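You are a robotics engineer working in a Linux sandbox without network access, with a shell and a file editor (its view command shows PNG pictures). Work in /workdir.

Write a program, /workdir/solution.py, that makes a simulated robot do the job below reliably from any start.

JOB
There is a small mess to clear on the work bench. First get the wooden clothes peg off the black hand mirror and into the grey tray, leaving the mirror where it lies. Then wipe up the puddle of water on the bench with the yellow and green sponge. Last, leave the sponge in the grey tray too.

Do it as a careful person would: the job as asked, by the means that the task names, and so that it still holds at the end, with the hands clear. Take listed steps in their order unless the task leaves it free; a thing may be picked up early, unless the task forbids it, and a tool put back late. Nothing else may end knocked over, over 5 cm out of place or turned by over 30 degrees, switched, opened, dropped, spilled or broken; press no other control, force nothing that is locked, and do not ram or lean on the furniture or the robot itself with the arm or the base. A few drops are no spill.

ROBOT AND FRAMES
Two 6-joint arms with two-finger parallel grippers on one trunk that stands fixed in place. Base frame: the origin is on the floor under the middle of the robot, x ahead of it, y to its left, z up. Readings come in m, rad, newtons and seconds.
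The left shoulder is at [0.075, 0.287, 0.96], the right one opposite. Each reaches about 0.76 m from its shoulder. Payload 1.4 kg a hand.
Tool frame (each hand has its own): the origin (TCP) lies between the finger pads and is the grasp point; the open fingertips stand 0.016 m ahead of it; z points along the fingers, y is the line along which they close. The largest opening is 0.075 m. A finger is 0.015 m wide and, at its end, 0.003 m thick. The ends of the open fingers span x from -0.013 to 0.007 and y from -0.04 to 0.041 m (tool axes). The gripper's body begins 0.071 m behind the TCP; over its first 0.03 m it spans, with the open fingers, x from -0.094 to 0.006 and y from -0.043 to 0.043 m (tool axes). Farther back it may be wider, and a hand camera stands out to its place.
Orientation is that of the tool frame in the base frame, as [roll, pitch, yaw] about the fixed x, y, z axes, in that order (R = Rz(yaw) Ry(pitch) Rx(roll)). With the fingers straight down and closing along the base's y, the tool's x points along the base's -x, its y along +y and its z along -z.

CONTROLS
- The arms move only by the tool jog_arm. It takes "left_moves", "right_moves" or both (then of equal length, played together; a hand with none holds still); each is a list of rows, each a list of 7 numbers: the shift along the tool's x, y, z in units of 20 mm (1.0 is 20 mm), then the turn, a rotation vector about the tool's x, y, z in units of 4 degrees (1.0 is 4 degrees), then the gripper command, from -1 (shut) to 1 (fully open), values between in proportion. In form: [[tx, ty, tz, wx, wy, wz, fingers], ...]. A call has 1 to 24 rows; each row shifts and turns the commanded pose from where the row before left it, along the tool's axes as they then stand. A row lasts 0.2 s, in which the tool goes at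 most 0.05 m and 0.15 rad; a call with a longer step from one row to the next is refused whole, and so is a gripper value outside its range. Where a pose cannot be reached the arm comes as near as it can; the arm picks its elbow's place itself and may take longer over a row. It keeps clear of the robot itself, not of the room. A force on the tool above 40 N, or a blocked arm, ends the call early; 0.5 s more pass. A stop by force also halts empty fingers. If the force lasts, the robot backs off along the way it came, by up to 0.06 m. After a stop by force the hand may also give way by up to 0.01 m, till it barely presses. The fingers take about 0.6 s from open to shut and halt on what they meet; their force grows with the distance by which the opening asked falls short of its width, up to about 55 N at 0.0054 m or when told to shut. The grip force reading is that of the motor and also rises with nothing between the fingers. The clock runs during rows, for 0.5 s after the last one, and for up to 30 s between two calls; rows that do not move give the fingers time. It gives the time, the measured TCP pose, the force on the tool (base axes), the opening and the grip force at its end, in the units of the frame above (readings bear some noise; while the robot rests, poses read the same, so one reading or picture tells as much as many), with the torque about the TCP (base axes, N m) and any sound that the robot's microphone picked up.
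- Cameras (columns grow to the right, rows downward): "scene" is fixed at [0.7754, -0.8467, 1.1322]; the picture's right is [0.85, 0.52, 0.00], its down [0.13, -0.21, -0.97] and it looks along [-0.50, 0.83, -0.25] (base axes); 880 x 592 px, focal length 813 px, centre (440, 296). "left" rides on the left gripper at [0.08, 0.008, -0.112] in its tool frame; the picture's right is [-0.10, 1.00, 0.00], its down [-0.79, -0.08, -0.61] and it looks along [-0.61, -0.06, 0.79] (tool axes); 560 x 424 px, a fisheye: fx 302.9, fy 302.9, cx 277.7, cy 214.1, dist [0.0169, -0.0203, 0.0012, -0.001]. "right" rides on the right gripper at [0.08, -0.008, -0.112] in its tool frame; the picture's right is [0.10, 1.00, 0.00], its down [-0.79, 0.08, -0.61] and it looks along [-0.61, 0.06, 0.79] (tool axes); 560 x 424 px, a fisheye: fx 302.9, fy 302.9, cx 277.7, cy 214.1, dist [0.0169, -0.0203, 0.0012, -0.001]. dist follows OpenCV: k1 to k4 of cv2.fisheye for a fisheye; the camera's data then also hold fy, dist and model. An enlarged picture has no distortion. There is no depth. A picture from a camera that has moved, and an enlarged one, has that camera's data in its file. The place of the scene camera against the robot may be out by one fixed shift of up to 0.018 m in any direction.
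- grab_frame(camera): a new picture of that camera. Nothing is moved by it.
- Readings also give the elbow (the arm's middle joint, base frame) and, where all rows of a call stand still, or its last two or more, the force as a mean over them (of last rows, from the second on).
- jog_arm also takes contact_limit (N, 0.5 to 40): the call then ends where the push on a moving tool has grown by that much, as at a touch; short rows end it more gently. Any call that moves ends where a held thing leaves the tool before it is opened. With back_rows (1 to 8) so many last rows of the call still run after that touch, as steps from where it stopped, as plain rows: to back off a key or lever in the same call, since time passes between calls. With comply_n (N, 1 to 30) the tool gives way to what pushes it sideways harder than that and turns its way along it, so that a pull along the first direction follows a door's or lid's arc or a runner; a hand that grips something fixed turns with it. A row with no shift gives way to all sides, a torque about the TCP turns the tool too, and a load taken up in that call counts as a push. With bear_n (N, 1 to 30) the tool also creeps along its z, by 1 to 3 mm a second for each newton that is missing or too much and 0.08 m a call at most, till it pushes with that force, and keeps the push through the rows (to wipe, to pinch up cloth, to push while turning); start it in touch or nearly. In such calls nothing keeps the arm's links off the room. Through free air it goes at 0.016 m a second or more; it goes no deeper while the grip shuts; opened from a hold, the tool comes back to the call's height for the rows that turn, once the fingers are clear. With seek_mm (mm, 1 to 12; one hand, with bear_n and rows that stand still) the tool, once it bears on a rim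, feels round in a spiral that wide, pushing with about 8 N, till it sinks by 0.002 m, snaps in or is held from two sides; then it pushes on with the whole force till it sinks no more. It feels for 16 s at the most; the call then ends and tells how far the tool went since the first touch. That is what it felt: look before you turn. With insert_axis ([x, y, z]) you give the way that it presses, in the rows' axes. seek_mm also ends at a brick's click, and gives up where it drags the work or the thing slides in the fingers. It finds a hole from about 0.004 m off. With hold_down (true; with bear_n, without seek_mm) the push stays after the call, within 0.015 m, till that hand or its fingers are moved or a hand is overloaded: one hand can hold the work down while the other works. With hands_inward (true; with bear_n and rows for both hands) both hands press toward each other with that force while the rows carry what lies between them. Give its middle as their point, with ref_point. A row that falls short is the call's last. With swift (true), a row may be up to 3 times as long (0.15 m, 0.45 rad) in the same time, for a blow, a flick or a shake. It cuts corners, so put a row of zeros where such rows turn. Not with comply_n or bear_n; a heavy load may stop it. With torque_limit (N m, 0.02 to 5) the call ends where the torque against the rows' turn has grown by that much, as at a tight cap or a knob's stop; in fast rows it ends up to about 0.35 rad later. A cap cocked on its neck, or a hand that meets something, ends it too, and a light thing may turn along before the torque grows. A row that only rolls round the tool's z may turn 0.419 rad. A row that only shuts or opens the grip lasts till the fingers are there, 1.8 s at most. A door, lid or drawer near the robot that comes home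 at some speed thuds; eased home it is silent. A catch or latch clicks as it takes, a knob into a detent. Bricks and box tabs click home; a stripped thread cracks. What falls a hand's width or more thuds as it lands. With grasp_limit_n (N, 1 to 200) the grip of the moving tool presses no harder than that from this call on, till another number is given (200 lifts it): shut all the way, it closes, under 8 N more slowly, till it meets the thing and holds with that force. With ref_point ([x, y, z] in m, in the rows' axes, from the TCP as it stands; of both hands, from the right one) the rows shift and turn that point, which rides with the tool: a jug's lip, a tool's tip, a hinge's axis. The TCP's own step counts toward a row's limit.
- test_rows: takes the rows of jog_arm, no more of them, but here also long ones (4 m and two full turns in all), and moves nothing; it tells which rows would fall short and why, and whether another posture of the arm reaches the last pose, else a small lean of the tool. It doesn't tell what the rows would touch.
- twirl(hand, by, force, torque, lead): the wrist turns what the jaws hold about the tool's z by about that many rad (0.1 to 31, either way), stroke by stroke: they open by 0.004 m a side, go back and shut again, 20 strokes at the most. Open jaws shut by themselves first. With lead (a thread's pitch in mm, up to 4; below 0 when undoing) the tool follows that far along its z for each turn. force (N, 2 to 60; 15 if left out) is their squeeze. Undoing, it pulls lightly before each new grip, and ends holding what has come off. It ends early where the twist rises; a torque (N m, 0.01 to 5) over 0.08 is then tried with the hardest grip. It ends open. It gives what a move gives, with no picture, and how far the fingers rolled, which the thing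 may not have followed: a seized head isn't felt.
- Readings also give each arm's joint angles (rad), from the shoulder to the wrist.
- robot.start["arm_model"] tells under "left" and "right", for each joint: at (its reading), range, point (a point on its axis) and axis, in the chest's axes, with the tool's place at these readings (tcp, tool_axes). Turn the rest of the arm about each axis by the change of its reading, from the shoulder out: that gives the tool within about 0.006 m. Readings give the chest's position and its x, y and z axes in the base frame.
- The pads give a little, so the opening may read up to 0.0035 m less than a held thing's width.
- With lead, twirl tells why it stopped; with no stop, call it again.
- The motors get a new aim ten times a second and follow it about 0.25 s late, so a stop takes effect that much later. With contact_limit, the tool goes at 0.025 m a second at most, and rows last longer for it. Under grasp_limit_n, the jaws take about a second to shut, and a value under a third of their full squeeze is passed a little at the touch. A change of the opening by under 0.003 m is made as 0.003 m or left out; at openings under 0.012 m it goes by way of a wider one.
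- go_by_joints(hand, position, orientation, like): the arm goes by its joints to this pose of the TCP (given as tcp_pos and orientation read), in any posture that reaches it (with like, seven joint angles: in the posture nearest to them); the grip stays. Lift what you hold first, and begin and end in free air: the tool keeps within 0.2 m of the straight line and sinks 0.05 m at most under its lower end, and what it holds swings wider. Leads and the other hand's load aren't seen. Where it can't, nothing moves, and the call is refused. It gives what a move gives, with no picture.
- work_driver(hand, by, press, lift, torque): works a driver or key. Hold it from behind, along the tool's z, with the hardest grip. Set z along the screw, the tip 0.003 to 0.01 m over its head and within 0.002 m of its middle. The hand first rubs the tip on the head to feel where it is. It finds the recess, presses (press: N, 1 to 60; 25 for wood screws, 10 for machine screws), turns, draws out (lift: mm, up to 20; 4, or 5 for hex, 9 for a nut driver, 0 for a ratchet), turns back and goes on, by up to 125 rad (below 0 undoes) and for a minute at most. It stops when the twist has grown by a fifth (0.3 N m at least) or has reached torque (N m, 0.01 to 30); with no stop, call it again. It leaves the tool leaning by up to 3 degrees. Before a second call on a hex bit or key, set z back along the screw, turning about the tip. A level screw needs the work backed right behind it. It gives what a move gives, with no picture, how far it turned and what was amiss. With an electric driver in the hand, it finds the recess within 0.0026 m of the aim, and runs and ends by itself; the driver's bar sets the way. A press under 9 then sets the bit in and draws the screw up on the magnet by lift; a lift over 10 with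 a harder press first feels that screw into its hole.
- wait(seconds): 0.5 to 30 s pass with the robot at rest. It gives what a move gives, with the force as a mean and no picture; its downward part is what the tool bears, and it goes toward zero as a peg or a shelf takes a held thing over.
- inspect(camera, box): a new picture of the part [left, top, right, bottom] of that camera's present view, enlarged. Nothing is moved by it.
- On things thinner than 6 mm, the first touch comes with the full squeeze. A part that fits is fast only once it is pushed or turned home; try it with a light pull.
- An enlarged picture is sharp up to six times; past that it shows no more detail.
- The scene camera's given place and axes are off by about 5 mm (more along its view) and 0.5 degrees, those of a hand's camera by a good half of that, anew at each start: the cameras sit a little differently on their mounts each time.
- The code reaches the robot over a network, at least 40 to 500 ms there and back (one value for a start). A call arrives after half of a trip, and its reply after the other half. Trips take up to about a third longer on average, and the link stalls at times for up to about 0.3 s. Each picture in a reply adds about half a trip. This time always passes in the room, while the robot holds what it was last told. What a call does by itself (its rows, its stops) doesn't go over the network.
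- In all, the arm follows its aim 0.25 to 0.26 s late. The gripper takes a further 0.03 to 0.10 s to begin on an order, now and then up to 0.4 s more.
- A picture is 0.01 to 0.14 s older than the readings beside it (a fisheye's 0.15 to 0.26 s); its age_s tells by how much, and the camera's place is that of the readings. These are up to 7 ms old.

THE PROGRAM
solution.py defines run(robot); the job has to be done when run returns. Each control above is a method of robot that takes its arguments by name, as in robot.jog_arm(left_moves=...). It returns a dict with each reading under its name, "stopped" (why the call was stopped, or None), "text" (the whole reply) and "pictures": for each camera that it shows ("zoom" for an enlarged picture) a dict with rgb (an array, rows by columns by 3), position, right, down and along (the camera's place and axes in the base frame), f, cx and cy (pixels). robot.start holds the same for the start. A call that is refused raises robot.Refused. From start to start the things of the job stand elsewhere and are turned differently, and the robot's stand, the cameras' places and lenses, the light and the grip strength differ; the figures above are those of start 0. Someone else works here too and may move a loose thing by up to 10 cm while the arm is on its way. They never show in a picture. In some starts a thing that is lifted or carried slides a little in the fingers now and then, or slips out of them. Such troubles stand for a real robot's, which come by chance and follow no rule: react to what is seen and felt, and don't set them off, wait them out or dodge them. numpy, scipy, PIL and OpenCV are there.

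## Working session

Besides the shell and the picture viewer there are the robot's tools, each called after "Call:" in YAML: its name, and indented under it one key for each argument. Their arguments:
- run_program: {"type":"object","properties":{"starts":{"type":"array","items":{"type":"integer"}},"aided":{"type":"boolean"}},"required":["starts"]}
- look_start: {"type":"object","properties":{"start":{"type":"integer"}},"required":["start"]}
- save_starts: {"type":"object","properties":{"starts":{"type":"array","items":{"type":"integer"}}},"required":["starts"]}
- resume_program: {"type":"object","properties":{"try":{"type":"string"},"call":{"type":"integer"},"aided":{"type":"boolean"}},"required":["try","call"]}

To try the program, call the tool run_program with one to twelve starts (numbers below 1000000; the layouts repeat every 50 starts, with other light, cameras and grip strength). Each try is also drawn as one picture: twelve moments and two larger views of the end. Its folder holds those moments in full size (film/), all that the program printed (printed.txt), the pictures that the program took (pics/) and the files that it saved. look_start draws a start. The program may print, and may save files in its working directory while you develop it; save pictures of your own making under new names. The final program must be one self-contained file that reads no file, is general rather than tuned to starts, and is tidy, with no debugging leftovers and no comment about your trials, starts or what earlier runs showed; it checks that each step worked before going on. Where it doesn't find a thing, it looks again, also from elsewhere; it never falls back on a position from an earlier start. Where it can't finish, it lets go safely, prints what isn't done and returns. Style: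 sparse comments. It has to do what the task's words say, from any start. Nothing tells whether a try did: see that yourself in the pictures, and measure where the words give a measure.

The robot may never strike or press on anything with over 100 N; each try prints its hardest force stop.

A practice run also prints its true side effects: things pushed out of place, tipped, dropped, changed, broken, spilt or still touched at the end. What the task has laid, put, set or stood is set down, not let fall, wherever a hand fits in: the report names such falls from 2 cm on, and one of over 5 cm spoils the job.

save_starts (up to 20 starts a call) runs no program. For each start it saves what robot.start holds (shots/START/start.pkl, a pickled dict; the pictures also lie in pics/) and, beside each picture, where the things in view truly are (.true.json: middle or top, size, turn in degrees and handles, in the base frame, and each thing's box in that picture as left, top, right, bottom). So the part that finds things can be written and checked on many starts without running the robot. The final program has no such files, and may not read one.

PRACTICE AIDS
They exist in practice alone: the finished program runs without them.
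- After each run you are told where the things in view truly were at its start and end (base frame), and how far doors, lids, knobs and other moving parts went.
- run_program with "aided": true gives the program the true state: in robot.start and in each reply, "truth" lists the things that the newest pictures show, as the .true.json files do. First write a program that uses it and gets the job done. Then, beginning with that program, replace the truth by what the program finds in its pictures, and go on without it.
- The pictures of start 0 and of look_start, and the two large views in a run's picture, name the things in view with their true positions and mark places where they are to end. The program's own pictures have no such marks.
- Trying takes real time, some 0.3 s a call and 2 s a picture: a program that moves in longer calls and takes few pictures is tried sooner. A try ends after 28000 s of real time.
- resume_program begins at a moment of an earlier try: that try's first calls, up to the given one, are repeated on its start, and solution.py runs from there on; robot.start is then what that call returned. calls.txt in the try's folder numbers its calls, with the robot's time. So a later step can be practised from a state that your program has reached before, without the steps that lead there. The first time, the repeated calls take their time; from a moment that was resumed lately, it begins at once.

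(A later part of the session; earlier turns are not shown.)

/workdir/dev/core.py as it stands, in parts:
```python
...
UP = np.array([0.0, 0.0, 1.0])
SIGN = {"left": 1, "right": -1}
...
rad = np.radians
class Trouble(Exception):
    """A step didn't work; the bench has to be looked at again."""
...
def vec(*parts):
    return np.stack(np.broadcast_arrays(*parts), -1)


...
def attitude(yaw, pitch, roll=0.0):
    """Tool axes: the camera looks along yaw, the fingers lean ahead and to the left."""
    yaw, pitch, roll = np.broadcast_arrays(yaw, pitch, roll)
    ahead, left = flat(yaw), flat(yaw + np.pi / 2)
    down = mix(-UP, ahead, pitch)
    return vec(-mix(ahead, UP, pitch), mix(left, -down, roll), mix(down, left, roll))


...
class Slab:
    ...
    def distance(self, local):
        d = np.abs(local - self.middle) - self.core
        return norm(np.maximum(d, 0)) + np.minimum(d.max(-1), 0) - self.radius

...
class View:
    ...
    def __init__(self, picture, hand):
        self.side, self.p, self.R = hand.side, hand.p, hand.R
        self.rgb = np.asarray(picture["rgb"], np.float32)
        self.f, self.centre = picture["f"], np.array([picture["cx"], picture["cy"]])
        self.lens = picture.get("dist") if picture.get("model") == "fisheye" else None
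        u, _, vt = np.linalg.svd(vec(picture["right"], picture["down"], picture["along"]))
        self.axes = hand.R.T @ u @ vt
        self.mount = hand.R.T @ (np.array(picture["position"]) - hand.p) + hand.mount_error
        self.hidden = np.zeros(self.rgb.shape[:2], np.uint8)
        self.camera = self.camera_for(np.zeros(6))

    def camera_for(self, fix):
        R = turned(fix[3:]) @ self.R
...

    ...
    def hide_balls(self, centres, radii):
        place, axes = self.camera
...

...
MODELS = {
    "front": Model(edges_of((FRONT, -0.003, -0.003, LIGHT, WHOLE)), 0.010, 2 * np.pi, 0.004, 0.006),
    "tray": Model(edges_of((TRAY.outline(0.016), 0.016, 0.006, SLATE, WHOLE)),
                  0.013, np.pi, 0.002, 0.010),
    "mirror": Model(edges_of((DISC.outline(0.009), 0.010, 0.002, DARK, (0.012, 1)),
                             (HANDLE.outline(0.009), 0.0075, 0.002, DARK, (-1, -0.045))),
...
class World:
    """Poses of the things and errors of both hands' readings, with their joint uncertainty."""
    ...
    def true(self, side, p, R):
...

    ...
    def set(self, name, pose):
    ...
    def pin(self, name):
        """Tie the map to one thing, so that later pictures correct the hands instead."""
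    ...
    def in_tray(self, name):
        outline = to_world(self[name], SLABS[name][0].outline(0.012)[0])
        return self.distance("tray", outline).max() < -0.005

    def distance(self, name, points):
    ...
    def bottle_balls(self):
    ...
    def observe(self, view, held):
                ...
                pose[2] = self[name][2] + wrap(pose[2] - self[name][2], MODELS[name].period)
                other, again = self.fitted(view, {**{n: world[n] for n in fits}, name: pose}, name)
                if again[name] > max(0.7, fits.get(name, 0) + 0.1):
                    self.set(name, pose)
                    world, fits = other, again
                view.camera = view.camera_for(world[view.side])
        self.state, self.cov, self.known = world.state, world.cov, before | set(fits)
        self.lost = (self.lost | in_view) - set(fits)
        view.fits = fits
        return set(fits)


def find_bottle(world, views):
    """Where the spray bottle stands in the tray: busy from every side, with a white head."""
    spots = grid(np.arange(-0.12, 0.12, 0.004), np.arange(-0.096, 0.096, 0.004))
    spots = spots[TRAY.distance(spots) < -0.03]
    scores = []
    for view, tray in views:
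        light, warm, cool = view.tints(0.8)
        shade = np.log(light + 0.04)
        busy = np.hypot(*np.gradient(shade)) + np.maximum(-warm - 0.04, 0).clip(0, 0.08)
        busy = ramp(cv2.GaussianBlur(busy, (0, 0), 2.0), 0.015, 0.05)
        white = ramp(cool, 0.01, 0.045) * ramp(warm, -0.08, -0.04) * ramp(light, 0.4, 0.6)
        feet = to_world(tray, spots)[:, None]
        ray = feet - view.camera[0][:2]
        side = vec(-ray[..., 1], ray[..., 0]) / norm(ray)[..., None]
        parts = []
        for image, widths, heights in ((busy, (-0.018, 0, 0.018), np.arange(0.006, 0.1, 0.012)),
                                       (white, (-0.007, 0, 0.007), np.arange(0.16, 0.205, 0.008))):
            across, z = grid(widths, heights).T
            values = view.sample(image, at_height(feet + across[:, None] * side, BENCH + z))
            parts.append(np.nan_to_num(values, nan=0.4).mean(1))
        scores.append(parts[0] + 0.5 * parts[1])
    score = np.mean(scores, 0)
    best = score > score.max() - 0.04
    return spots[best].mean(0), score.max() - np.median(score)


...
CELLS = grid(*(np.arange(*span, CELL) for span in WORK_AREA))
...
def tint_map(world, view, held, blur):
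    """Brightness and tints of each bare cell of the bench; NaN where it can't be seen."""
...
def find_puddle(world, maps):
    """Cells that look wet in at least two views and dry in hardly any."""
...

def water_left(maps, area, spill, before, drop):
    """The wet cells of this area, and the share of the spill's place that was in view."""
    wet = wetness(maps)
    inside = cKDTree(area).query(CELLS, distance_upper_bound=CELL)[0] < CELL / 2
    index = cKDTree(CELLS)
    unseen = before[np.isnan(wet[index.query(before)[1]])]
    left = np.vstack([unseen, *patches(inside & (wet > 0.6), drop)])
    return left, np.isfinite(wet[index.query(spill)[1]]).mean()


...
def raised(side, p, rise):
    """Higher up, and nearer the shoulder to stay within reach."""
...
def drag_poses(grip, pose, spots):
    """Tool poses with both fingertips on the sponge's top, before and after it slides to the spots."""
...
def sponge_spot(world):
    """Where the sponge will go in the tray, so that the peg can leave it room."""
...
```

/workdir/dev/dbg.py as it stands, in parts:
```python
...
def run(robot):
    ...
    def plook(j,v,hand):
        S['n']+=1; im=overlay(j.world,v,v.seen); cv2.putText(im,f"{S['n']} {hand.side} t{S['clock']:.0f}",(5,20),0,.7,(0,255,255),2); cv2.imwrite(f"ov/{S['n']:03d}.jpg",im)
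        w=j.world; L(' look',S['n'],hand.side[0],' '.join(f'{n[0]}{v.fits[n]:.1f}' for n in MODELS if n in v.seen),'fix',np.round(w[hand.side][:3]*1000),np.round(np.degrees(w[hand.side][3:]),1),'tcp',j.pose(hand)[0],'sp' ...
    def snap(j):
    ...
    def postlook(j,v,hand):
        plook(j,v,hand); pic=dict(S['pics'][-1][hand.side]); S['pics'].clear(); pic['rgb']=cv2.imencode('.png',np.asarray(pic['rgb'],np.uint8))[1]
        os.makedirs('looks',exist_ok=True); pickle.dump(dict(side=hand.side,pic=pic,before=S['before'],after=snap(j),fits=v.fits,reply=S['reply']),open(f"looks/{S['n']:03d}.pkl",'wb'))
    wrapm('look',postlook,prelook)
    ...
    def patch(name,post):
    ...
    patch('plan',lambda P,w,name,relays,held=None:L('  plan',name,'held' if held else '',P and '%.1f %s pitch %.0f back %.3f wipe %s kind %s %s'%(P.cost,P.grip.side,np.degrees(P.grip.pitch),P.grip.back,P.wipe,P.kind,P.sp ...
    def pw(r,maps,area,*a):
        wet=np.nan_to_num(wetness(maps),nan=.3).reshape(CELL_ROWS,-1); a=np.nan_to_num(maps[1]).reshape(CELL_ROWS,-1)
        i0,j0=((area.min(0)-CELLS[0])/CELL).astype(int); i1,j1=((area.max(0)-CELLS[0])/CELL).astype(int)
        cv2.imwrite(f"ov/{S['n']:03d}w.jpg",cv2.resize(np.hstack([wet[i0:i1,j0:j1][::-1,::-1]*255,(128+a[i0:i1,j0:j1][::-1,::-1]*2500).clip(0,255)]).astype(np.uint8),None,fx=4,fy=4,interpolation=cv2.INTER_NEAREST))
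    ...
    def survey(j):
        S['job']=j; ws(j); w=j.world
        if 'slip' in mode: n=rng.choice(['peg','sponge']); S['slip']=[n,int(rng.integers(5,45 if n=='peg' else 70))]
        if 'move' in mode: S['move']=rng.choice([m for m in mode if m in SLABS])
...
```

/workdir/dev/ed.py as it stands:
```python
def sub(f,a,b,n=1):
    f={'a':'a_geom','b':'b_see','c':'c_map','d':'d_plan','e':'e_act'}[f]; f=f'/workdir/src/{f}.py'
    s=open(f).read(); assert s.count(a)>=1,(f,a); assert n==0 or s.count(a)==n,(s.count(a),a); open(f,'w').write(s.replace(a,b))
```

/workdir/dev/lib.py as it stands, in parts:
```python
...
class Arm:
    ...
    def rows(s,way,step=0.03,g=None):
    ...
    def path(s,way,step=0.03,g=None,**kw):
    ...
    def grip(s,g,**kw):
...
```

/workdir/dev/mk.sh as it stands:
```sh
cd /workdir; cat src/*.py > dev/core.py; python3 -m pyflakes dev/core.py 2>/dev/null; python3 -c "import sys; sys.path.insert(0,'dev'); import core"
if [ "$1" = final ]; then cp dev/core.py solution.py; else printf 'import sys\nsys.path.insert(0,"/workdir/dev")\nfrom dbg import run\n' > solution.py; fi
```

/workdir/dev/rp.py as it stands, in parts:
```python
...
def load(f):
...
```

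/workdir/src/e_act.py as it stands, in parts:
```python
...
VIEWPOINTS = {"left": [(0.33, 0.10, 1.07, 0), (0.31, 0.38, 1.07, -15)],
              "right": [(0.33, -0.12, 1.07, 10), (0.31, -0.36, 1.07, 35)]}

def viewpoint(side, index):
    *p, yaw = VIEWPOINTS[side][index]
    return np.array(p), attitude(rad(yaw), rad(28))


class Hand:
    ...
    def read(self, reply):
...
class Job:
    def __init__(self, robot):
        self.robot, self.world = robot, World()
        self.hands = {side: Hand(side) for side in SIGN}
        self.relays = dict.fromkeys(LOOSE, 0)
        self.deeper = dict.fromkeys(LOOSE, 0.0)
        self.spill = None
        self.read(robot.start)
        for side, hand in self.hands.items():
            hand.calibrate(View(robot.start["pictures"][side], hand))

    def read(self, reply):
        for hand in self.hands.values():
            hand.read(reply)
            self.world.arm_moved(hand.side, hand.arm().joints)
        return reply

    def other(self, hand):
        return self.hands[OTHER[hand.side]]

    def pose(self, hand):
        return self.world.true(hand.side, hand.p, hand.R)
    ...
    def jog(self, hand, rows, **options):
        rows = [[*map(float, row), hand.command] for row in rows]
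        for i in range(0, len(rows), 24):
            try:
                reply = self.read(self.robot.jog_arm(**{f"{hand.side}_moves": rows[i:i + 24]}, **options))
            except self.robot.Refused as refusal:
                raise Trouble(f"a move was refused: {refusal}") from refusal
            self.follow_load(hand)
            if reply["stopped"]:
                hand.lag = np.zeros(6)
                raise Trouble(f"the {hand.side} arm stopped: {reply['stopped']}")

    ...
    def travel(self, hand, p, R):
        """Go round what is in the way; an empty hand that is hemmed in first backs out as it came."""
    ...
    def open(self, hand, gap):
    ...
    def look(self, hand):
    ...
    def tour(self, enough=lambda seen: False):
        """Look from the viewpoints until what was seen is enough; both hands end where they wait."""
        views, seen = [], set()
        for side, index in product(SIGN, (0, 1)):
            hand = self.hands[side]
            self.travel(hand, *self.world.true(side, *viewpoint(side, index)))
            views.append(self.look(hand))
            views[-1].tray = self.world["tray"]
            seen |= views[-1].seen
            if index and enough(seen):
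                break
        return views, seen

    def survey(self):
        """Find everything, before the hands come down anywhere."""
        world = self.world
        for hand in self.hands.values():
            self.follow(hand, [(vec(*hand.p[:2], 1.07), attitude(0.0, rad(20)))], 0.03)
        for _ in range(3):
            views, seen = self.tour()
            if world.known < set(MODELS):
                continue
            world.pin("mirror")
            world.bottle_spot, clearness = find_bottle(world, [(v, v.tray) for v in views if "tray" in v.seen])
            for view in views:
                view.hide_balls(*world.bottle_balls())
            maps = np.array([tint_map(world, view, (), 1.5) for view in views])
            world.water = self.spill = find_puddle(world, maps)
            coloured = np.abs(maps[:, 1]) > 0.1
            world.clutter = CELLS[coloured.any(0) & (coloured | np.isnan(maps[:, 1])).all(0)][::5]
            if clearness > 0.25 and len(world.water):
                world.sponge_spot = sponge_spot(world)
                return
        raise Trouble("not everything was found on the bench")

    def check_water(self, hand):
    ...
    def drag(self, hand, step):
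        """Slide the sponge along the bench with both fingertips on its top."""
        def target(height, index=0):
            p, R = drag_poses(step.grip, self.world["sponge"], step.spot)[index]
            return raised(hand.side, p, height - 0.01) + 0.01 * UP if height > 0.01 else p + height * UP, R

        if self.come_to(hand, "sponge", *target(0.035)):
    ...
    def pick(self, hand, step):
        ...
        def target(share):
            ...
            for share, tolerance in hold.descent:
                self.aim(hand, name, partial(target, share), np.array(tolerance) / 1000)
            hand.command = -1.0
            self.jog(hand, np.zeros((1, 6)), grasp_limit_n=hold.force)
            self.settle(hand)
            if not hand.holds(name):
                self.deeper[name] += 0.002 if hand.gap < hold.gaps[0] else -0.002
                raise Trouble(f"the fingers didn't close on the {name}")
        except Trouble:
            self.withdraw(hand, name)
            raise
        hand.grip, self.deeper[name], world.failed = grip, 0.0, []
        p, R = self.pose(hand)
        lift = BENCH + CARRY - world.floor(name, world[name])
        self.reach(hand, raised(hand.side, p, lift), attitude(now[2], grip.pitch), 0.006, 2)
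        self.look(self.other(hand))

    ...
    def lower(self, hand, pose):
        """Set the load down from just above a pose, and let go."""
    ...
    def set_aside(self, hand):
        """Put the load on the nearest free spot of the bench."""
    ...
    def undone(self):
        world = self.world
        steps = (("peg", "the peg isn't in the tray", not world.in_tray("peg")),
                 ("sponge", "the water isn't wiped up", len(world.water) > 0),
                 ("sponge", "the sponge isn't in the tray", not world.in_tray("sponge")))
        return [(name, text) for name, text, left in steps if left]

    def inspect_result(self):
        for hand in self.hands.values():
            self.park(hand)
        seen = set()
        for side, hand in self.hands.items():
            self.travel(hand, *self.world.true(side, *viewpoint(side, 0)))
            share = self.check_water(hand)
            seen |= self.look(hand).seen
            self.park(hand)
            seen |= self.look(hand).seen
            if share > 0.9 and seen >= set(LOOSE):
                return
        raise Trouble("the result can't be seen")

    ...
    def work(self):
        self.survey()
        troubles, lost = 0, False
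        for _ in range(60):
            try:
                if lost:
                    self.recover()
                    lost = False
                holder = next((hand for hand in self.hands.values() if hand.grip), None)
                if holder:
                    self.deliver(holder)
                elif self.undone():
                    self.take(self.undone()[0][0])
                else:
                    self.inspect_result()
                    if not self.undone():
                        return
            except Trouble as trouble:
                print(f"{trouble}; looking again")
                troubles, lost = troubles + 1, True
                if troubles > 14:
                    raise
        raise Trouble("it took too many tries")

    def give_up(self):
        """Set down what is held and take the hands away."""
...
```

Call:
run_program:
  starts: [116,117,118,119,120,121]

```text
start 116: the program ran to its end; ended at 263 s after 179 calls; force stops 0; side effects: none; picture: runs/022_start116/film.png
truly, at the start (base frame, m): clothes peg middle [0.446, -0.15, 0.817], turned -90.0 degrees; tray middle [0.425, 0.252, 0.808], turned 88.0 degrees; sponge middle [0.593, -0.018, 0.816]; hand mirror middle [0.45, -0.15, 0.806], turned -90.0 degrees; labelled spray trigger middle [0.365, 0.193, 0.978], turned to -0.0 degrees (shut 0.0, open 22.0); labelled spray head middle [0.384, 0.195, 0.91], turned 5.0 degrees; labelled spray bottle middle [0.39, 0.195, 0.886], turned 5.0 degrees; beige jaw middle [0.454, -0.146, 0.817], turned to -0.0 degrees (shut 0.0, open 16.0); top left drawer middle [0.54, 0.185, 0.667], slid to 0.0 (shut 0.0, open 0.4)
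truly, at the end (base frame, m): clothes peg middle [0.479, 0.311, 0.809], turned -94.0 degrees; tray middle [0.424, 0.252, 0.808], turned 88.0 degrees; sponge middle [0.414, 0.302, 0.82]; hand mirror middle [0.45, -0.15, 0.806], turned -90.0 degrees; labelled spray trigger middle [0.364, 0.193, 0.978], turned to -0.0 degrees (shut 0.0, open 22.0); labelled spray head middle [0.383, 0.194, 0.91], turned 5.0 degrees; labelled spray bottle middle [0.389, 0.195, 0.886], turned 5.0 degrees; beige jaw middle [0.486, 0.314, 0.809], turned to -0.0 degrees (shut 0.0, open 16.0)
truly, parts that move: labelled spray trigger turns from 0 (shut) to 22 (open) degrees: -0 at the start, -0 to -0 on the way, -0 at the end; beige jaw turns from 0 (shut) to 16 (open) degrees: -0 at the start, -0 to -0 on the way, -0 at the end; top left drawer slides from 0 (shut) to 400 (open) mm: 0 at the start, 0 to 0 on the way, 0 at the end; left cupboard door turns from 0 (shut) to 95 (open) degrees: 0 at the start, 0 to 0 on the way, 0 at the end; middle left drawer slides from 0 (shut) to 400 (open) mm: 0 at the start, 0 to 0 on the way, 0 at the end
the tray isn't where it was; looking again
Done: peg and sponge are in the tray, and the bench is dry.

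start 117: the program ran to its end; ended at 318 s after 172 calls; force stops 0; side effects: none; picture: runs/022_start117/film.png
truly, at the start (base frame, m): clothes peg middle [0.496, -0.15, 0.817], turned -90.0 degrees; tray middle [0.503, 0.256, 0.808], turned 94.0 degrees; sponge middle [0.637, -0.025, 0.816]; hand mirror middle [0.5, -0.15, 0.806], turned -90.0 degrees; labelled spray trigger middle [0.45, 0.19, 0.978], turned to -0.0 degrees (shut 0.0, open 22.0); labelled spray head middle [0.469, 0.194, 0.91], turned 11.0 degrees; labelled spray bottle middle [0.475, 0.195, 0.886], turned 11.0 degrees; beige jaw middle [0.504, -0.146, 0.817], turned to -0.0 degrees (shut 0.0, open 16.0); top left drawer middle [0.59, 0.185, 0.667], slid to 0.0 (shut 0.0, open 0.4)
truly, at the end (base frame, m): clothes peg middle [0.544, 0.318, 0.809], turned -70.0 degrees; tray middle [0.501, 0.254, 0.808], turned 95.0 degrees; sponge middle [0.476, 0.299, 0.82]; hand mirror middle [0.5, -0.15, 0.806], turned -90.0 degrees; labelled spray trigger middle [0.449, 0.188, 0.978], turned to -0.0 degrees (shut 0.0, open 22.0); labelled spray head middle [0.467, 0.192, 0.91], turned 12.0 degrees; labelled spray bottle middle [0.473, 0.193, 0.886], turned 12.0 degrees; beige jaw middle [0.55, 0.324, 0.809], turned to -0.0 degrees (shut 0.0, open 16.0)
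truly, parts that move: labelled spray trigger turns from 0 (shut) to 22 (open) degrees: -0 at the start, -0 to -0 on the way, -0 at the end; beige jaw turns from 0 (shut) to 16 (open) degrees: -0 at the start, -0 to -0 on the way, -0 at the end; top left drawer slides from 0 (shut) to 400 (open) mm: 0 at the start, 0 to 0 on the way, 0 at the end; left cupboard door turns from 0 (shut) to 95 (open) degrees: 0 at the start, 0 to 0 on the way, 0 at the end; middle left drawer slides from 0 (shut) to 400 (open) mm: 0 at the start, 0 to 0 on the way, 0 at the end
Done: peg and sponge are in the tray, and the bench is dry.

start 118: the program ran to its end; ended at 247 s after 139 calls; force stops 0; side effects: none; picture: runs/022_start118/film.png
truly, at the start (base frame, m): clothes peg middle [0.446, -0.2, 0.817], turned -90.0 degrees; tray middle [0.44, 0.196, 0.808], turned 0.0 degrees; sponge middle [0.579, -0.118, 0.816]; hand mirror middle [0.45, -0.2, 0.806], turned -90.0 degrees; labelled spray head middle [0.381, 0.235, 0.91], turned -83.0 degrees; labelled spray trigger middle [0.378, 0.254, 0.978], turned to -0.0 degrees (shut 0.0, open 22.0); labelled spray bottle middle [0.381, 0.229, 0.886], turned -83.0 degrees; beige jaw middle [0.454, -0.196, 0.817], turned to -0.0 degrees (shut 0.0, open 16.0); top left drawer middle [0.54, 0.135, 0.667], slid to 0.0 (shut 0.0, open 0.4)
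truly, at the end (base frame, m): clothes peg middle [0.402, 0.146, 0.809], turned -74.0 degrees; tray middle [0.439, 0.195, 0.808], turned 0.0 degrees; sponge middle [0.508, 0.143, 0.82]; hand mirror middle [0.45, -0.2, 0.806], turned -90.0 degrees; labelled spray trigger middle [0.378, 0.253, 0.978], turned to -0.0 degrees (shut 0.0, open 22.0); labelled spray head middle [0.38, 0.234, 0.91], turned -83.0 degrees; labelled spray bottle middle [0.381, 0.228, 0.886], turned -83.0 degrees; beige jaw middle [0.408, 0.151, 0.809], turned to -0.0 degrees (shut 0.0, open 16.0)
truly, parts that move: labelled spray trigger turns from 0 (shut) to 22 (open) degrees: -0 at the start, -0 to -0 on the way, -0 at the end; beige jaw turns from 0 (shut) to 16 (open) degrees: -0 at the start, -0 to -0 on the way, -0 at the end; top left drawer slides from 0 (shut) to 400 (open) mm: 0 at the start, 0 to 0 on the way, 0 at the end; left cupboard door turns from 0 (shut) to 95 (open) degrees: 0 at the start, 0 to 0 on the way, 0 at the end; middle left drawer slides from 0 (shut) to 400 (open) mm: 0 at the start, 0 to 0 on the way, 0 at the end
Done: peg and sponge are in the tray, and the bench is dry.

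start 119: the program ran to its end; ended at 304 s after 177 calls; force stops 0; side effects: none; picture: runs/022_start119/film.png
truly, at the start (base frame, m): clothes peg middle [0.496, -0.15, 0.817], turned -90.0 degrees; tray middle [0.475, 0.247, 0.808], turned -88.0 degrees; sponge middle [0.636, 0.025, 0.816]; hand mirror middle [0.5, -0.15, 0.806], turned -90.0 degrees; labelled spray head middle [0.512, 0.307, 0.91], turned -171.0 degrees; labelled spray trigger middle [0.531, 0.31, 0.978], turned to -0.0 degrees (shut 0.0, open 22.0); labelled spray bottle middle [0.507, 0.306, 0.886], turned -171.0 degrees; beige jaw middle [0.504, -0.146, 0.817], turned to -0.0 degrees (shut 0.0, open 16.0)
truly, at the end (base frame, m): clothes peg middle [0.421, 0.185, 0.809], turned 76.0 degrees; tray middle [0.475, 0.247, 0.808], turned -88.0 degrees; sponge middle [0.489, 0.196, 0.82]; hand mirror middle [0.5, -0.15, 0.806], turned -90.0 degrees; labelled spray head middle [0.512, 0.307, 0.91], turned -171.0 degrees; labelled spray trigger middle [0.531, 0.31, 0.978], turned to -0.0 degrees (shut 0.0, open 22.0); labelled spray bottle middle [0.507, 0.306, 0.886], turned -171.0 degrees; beige jaw middle [0.413, 0.183, 0.809], turned to -0.0 degrees (shut 0.0, open 16.0)
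truly, parts that move: labelled spray trigger turns from 0 (shut) to 22 (open) degrees: -0 at the start, -0 to -0 on the way, -0 at the end; beige jaw turns from 0 (shut) to 16 (open) degrees: -0 at the start, -0 to -0 on the way, -0 at the end; top left drawer slides from 0 (shut) to 400 (open) mm: 0 at the start, 0 to 0 on the way, 0 at the end; left cupboard door turns from 0 (shut) to 95 (open) degrees: 0 at the start, 0 to 0 on the way, 0 at the end; middle left drawer slides from 0 (shut) to 400 (open) mm: 0 at the start, 0 to 0 on the way, 0 at the end
Done: peg and sponge are in the tray, and the bench is dry.

start 120: the program ran to its end; ended at 328 s after 200 calls; force stops 0; side effects: none; picture: runs/022_start120/film.png
truly, at the start (base frame, m): clothes peg middle [0.496, -0.15, 0.817], turned -90.0 degrees; tray middle [0.494, 0.306, 0.808], turned 14.0 degrees; sponge middle [0.635, -0.007, 0.816]; hand mirror middle [0.5, -0.15, 0.806], turned -90.0 degrees; labelled spray head middle [0.427, 0.329, 0.91], turned -69.0 degrees; labelled spray trigger middle [0.42, 0.347, 0.978], turned to -0.0 degrees (shut 0.0, open 22.0); labelled spray bottle middle [0.429, 0.324, 0.886], turned -69.0 degrees; beige jaw middle [0.504, -0.146, 0.817], turned to -0.0 degrees (shut 0.0, open 16.0); top left drawer middle [0.59, 0.185, 0.667], slid to 0.0 (shut 0.0, open 0.4)
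truly, at the end (base frame, m): clothes peg middle [0.566, 0.373, 0.809], turned -45.0 degrees; tray middle [0.494, 0.306, 0.808], turned 14.0 degrees; sponge middle [0.573, 0.273, 0.82]; hand mirror middle [0.499, -0.15, 0.806], turned -90.0 degrees; labelled spray trigger middle [0.421, 0.347, 0.978], turned to -0.0 degrees (shut 0.0, open 22.0); labelled spray head middle [0.427, 0.33, 0.91], turned -69.0 degrees; labelled spray bottle middle [0.43, 0.324, 0.886], turned -69.0 degrees; beige jaw middle [0.569, 0.381, 0.809], turned to -0.0 degrees (shut 0.0, open 16.0)
truly, parts that move: labelled spray trigger turns from 0 (shut) to 22 (open) degrees: -0 at the start, -0 to -0 on the way, -0 at the end; beige jaw turns from 0 (shut) to 16 (open) degrees: -0 at the start, -0 to -0 on the way, -0 at the end; top left drawer slides from 0 (shut) to 400 (open) mm: 0 at the start, 0 to 0 on the way, 0 at the end; left cupboard door turns from 0 (shut) to 95 (open) degrees: 0 at the start, 0 to 0 on the way, 0 at the end; middle left drawer slides from 0 (shut) to 400 (open) mm: 0 at the start, 0 to 0 on the way, 0 at the end
the tray isn't where it was; looking again
Done: peg and sponge are in the tray, and the bench is dry.

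start 121: the program ran to its end; ended at 246 s after 165 calls; force stops 0; side effects: none; picture: runs/022_start121/film.png
truly, at the start (base frame, m): clothes peg middle [0.446, -0.2, 0.817], turned -90.0 degrees; tray middle [0.445, 0.222, 0.808], turned 161.0 degrees; sponge middle [0.59, -0.125, 0.816]; hand mirror middle [0.45, -0.2, 0.806], turned -90.0 degrees; labelled spray trigger middle [0.484, 0.147, 0.978], turned to -0.0 degrees (shut 0.0, open 22.0); labelled spray head middle [0.488, 0.165, 0.91], turned 78.0 degrees; labelled spray bottle middle [0.489, 0.171, 0.886], turned 78.0 degrees; beige jaw middle [0.454, -0.196, 0.817], turned to -0.0 degrees (shut 0.0, open 16.0); top left drawer middle [0.54, 0.135, 0.667], slid to 0.0 (shut 0.0, open 0.4)
truly, at the end (base frame, m): clothes peg middle [0.404, 0.287, 0.809], turned -49.0 degrees; tray middle [0.445, 0.222, 0.808], turned 161.0 degrees; sponge middle [0.385, 0.189, 0.82]; hand mirror middle [0.45, -0.2, 0.806], turned -90.0 degrees; labelled spray head middle [0.488, 0.166, 0.91], turned 78.0 degrees; beige jaw middle [0.407, 0.295, 0.809], turned to -0.0 degrees (shut 0.0, open 16.0); labelled spray trigger middle [0.484, 0.147, 0.978], turned to -0.0 degrees (shut 0.0, open 22.0); labelled spray bottle middle [0.489, 0.172, 0.886], turned 78.0 degrees
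truly, parts that move: labelled spray trigger turns from 0 (shut) to 22 (open) degrees: -0 at the start, -0 to -0 on the way, -0 at the end; beige jaw turns from 0 (shut) to 16 (open) degrees: -0 at the start, -0 to -0 on the way, -0 at the end; top left drawer slides from 0 (shut) to 400 (open) mm: 0 at the start, 0 to 0 on the way, 0 at the end; left cupboard door turns from 0 (shut) to 95 (open) degrees: 0 at the start, 0 to 0 on the way, 0 at the end; middle left drawer slides from 0 (shut) to 400 (open) mm: 0 at the start, 0 to 0 on the way, 0 at the end
Done: peg and sponge are in the tray, and the bench is dry.
```

```bash
cd /workdir; python3 dev/sum.py 022
```

```text
116 !!24s move tray [ 48 -22 8]!! |P tray:l34 [68s moved tray [-51 22 -10]] <68s the tray isn't where it was> tray:l34 |S drag:r45 |S wipe:r28 bench:r28 |S tray:l35b w0 w0 | 262s 179c 37l
117 !!30s move tray [62 5 2]!! |P [62s moved tray [-64 -5 -2]] bench:r10 |P tray:l-10 |S drag:r45 |S wipe:l35b tray:l35b w0 w0 | 317s 172c 33l
118 !!30s move mirror [44 28 4]!! |P [40s moved peg [-44 -26 -8]] [40s moved mirror [-45 -25 -3]] |P tray:r42 |S drag:r33 |S drag:l45 |S wipe:l28 tray:l28 w0 w0 | 247s 139c 30l
119 !!32s move tray [56 4 5]!! |P [66s moved tray [-56 -3 -5]] bench:r10 |P tray:l18 |S drag:l45 |S wipe:l42 tray:l42 w0 w0 | 304s 177c 33l
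120 !!31s move tray [36 18 5]!! |P bench:r10 |P tray:l26 [125s moved tray [-38 -19 -5]] <125s the tray isn't where it was> tray:l26 |S drag:r45 |S drag:l45 |S wipe:l28 tray:l28 w0 w0 | 328s 200c 38l
121 !!25s move tray [14 96 -0]!! |P [49s moved tray [-12 -97 0]] bench:r10 |P tray:l18 |S drag:r33 |S wipe:l42 tray:l42 w0 w0 | 246s 165c 32l
```

```bash
cd /workdir; rm -rf tmp/src_v22; cp -r src tmp/src_v22; python3 - <<'E'
import sys; sys.path.insert(0,'dev')
from ed import sub
sub('e','''def viewpoint(side, index):
    *p, yaw = VIEWPOINTS[side][index]
    return np.array(p), attitude(rad(yaw), rad(28))
''','''def viewpoint(side, index, attempt=0):
    """Each further attempt looks from a little elsewhere."""
    x, y, z, yaw = VIEWPOINTS[side][index]
    shift = (0, 1, -1)[attempt % 3]
    return vec(x + 0.015 * abs(shift), y + 0.05 * shift, z), attitude(rad(yaw - 8 * shift), rad(28))
''')
sub('e',"        self.spill = None\n","        self.spill, self.tours = None, 0\n")
sub('e','''        """Look from the viewpoints until what was seen is enough; both hands end where they wait."""
        views, seen = [], set()
        for side, index in product(SIGN, (0, 1)):
            hand = self.hands[side]
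            self.travel(hand, *self.world.true(side, *viewpoint(side, index)))
            views.append(self.look(hand))
            views[-1].tray = self.world["tray"]
            seen |= views[-1].seen
            if index and enough(seen):
                break
        return views, seen
''','''        """Look from the viewpoints until what was seen is enough; gives each view with the tray's pose in it."""
        views, seen = [], set()
        attempt, self.tours = self.tours, self.tours + 1
        for side, index in product(SIGN, (0, 1)):
            hand = self.hands[side]
            self.travel(hand, *self.world.true(side, *viewpoint(side, index, attempt)))
            view = self.look(hand)
            views.append((view, self.world["tray"]))
            seen |= view.seen
            if index and enough(seen):
                break
        return views
''')
sub('e','''        for _ in range(3):
            views, seen = self.tour()
            if world.known < set(MODELS):
                continue
            world.pin("mirror")
            world.bottle_spot, clearness = find_bottle(world, [(v, v.tray) for v in views if "tray" in v.seen])
            for view in views:
                view.hide_balls(*world.bottle_balls())
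            maps = np.array([tint_map(world, view, (), 1.5) for view in views])
            world.water = self.spill = find_puddle(world, maps)
            coloured = np.abs(maps[:, 1]) > 0.1
            world.clutter = CELLS[coloured.any(0) & (coloured | np.isnan(maps[:, 1])).all(0)][::5]
            if clearness > 0.25 and len(world.water):
                world.sponge_spot = sponge_spot(world)
                return
        raise Trouble("not everything was found on the bench")
''','''        for least_clearness in (0.25, 0.25, 0.2, 0.0):
            views = self.tour()
            of_tray = [(view, tray) for view, tray in views if "tray" in view.seen]
            if world.known < set(MODELS) or not of_tray:
                continue
            world.pin("mirror")
            world.bottle_spot, clearness = find_bottle(of_tray)
            for view, _ in views:
                view.hide_balls(*world.bottle_balls())
            maps = np.array([tint_map(world, view, (), 1.5) for view, _ in views])
            world.water, world.clutter = find_puddle(world, maps), find_clutter(maps)
            if clearness > least_clearness and len(world.water):
                self.spill, world.sponge_spot = world.water, sponge_spot(world)
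                return
        missing = [name for name in MODELS if name not in world.known] or ["puddle"]
        raise Trouble(f"the {' and the '.join(missing)} couldn't be found")
''')
sub('c',"def find_bottle(world, views):","def find_bottle(views):")
sub('c','''def water_left(''','''def find_clutter(maps):
    """Cells that are strongly coloured in every view of them."""
    coloured = np.abs(maps[:, 1]) > 0.1
    return CELLS[coloured.any(0) & (coloured | np.isnan(maps[:, 1])).all(0)][::5]


def water_left(''')
sub('b',"        view.fits = fits\n","")
sub('b',"""        self.camera = self.camera_for(np.zeros(6))
""","""        self.camera = self.camera_for(np.zeros(6))
        self.white = self.maps = self.linear = self.seen = None
""")
sub('b',"""        return self.distance("tray", outline).max() < -0.005""","""        return {name, "tray"} <= self.known and self.distance("tray", outline).max() < -0.005""")
sub('e','''        def target(height, index=0):
            p, R = drag_poses(step.grip, self.world["sponge"], step.spot)[index]
            return raised(hand.side, p, height - 0.01) + 0.01 * UP if height > 0.01 else p + height * UP, R
''','''        def target(height, end=0):
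            p, R = drag_poses(step.grip, self.world["sponge"], step.spot)[end]
            straight = min(height, 0.01)
            return raised(hand.side, p + straight * UP, height - straight), R
''')
sub('e','''len(world.water) > 0),
                 ("sponge", "the sponge''','''self.spill is None or len(world.water) > 0),
                 ("sponge", "the sponge''')
sub('e','''            self.travel(hand, *self.world.true(side, *viewpoint(side, 0)))
''','''            self.travel(hand, *self.world.true(side, *viewpoint(side, 0, self.tours - 1)))
''')
sub('e',"            except Trouble as trouble:\n                print","            except (Trouble, ValueError, self.robot.Refused) as trouble:\n                print")
sub('e','''            try:
                reply = self.read(self.robot.jog_arm(**{f"{hand.side}_moves": rows[i:i + 24]}, **options))
            except self.robot.Refused as refusal:
                raise Trouble(f"a move was refused: {refusal}") from refusal
''','''            reply = self.read(self.robot.jog_arm(**{f"{hand.side}_moves": rows[i:i + 24]}, **options))
''')
sub('e','''        for hand in self.hands.values():
            with suppress(Trouble):
                if hand.grip:
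                    self.set_aside(hand)
            with suppress(Trouble):
                if hand.grip:
                    self.lower(hand, self.world[hand.grip.name])
            with suppress(Trouble):
''','''        for hand in self.hands.values():
            with suppress(*self.faults):
                if hand.grip:
                    self.set_aside(hand)
            with suppress(*self.faults):
                if hand.grip:
                    self.lower(hand, self.world[hand.grip.name])
            with suppress(*self.faults):
''')
sub('e',"except (Trouble, ValueError, self.robot.Refused) as trouble","except self.faults as trouble")
sub('e',"        except Trouble:\n","        except self.faults:\n",2)
sub('e',"""        self.robot, self.world = robot, World()
""","""        self.robot, self.world = robot, World()
        self.faults = Trouble, ValueError, robot.Refused
""")
sub('e','''    except Trouble as trouble:
        print(f"Not finished, as {trouble}: " + ", ".join(text for _, text in job.undone()))
        job.give_up()''','''    except job.faults as trouble:
        job.give_up()
        left = ", ".join(text for _, text in job.undone()) or "the result isn't checked"
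        print(f"Not finished ({trouble}): {left}.")''')
s=open('dev/dbg.py').read()
s=s.replace("f'{n[0]}{v.fits[n]:.1f}'","n[0]").replace("fits=v.fits","fits=v.seen")
s=s.replace("S['job']=j; ws(j)","S['job']=j; j.tours=int(rng.integers(1,3)) if 'elsewhere' in mode else 0; ws(j)")
s=s.replace("    def pw(r","    patch('find_bottle',lambda r,*a:L('bottle clearness %.2f'%r[1]))\n    def pw(r")
open('dev/dbg.py','w').write(s)
E
echo "elsewhere" > dev/fault; bash dev/mk.sh; awk 'length>120{print FILENAME": "FNR": "length}' src/*.py; sed -n '/def give_up/,$p' src/e_act.py
```

```text
    def give_up(self):
        """Set down what is held and take the hands away."""
        for hand in self.hands.values():
            with suppress(*self.faults):
                if hand.grip:
                    self.set_aside(hand)
            with suppress(*self.faults):
                if hand.grip:
                    self.lower(hand, self.world[hand.grip.name])
            with suppress(*self.faults):
                self.free(hand)
                self.park(hand)


def run(robot):
    job = Job(robot)
    try:
        job.work()
        print("Done: peg and sponge are in the tray, and the bench is dry.")
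    except job.faults as trouble:
        job.give_up()
        left = ", ".join(text for _, text in job.undone()) or "the result isn't checked"
        print(f"Not finished ({trouble}): {left}.")
```

```bash
cd /workdir; python3 - <<'E'
import glob,pickle,numpy as np
A=[]
for f in glob.glob('shots/*/start.pkl'):
    d=pickle.load(open(f,'rb')); A.append(np.r_[d['left_tcp_pos'],d['right_tcp_pos']])
A=np.array(A); print(len(A)); print(A.min(0)); print(A.max(0)); print(np.sort(A[:,1]).round(2)); print(np.sort(A[:,4]).round(2))
E
```

```text
30
[ 0.2358  0.0692  1.0065  0.2444 -0.4892  1.0035]
[ 0.327   0.2456  1.034   0.2908 -0.4209  1.0091]
[0.07 0.08 0.09 0.09 0.09 0.1  0.1  0.13 0.13 0.14 0.14 0.14 0.14 0.14
 0.15 0.15 0.15 0.16 0.16 0.17 0.17 0.17 0.17 0.18 0.18 0.22 0.23 0.23
 0.24 0.25]
[-0.49 -0.48 -0.47 -0.47 -0.46 -0.46 -0.46 -0.46 -0.46 -0.45 -0.45 -0.45
 -0.45 -0.45 -0.45 -0.45 -0.45 -0.44 -0.44 -0.44 -0.44 -0.44 -0.44 -0.43
 -0.43 -0.43 -0.42 -0.42 -0.42 -0.42]
```

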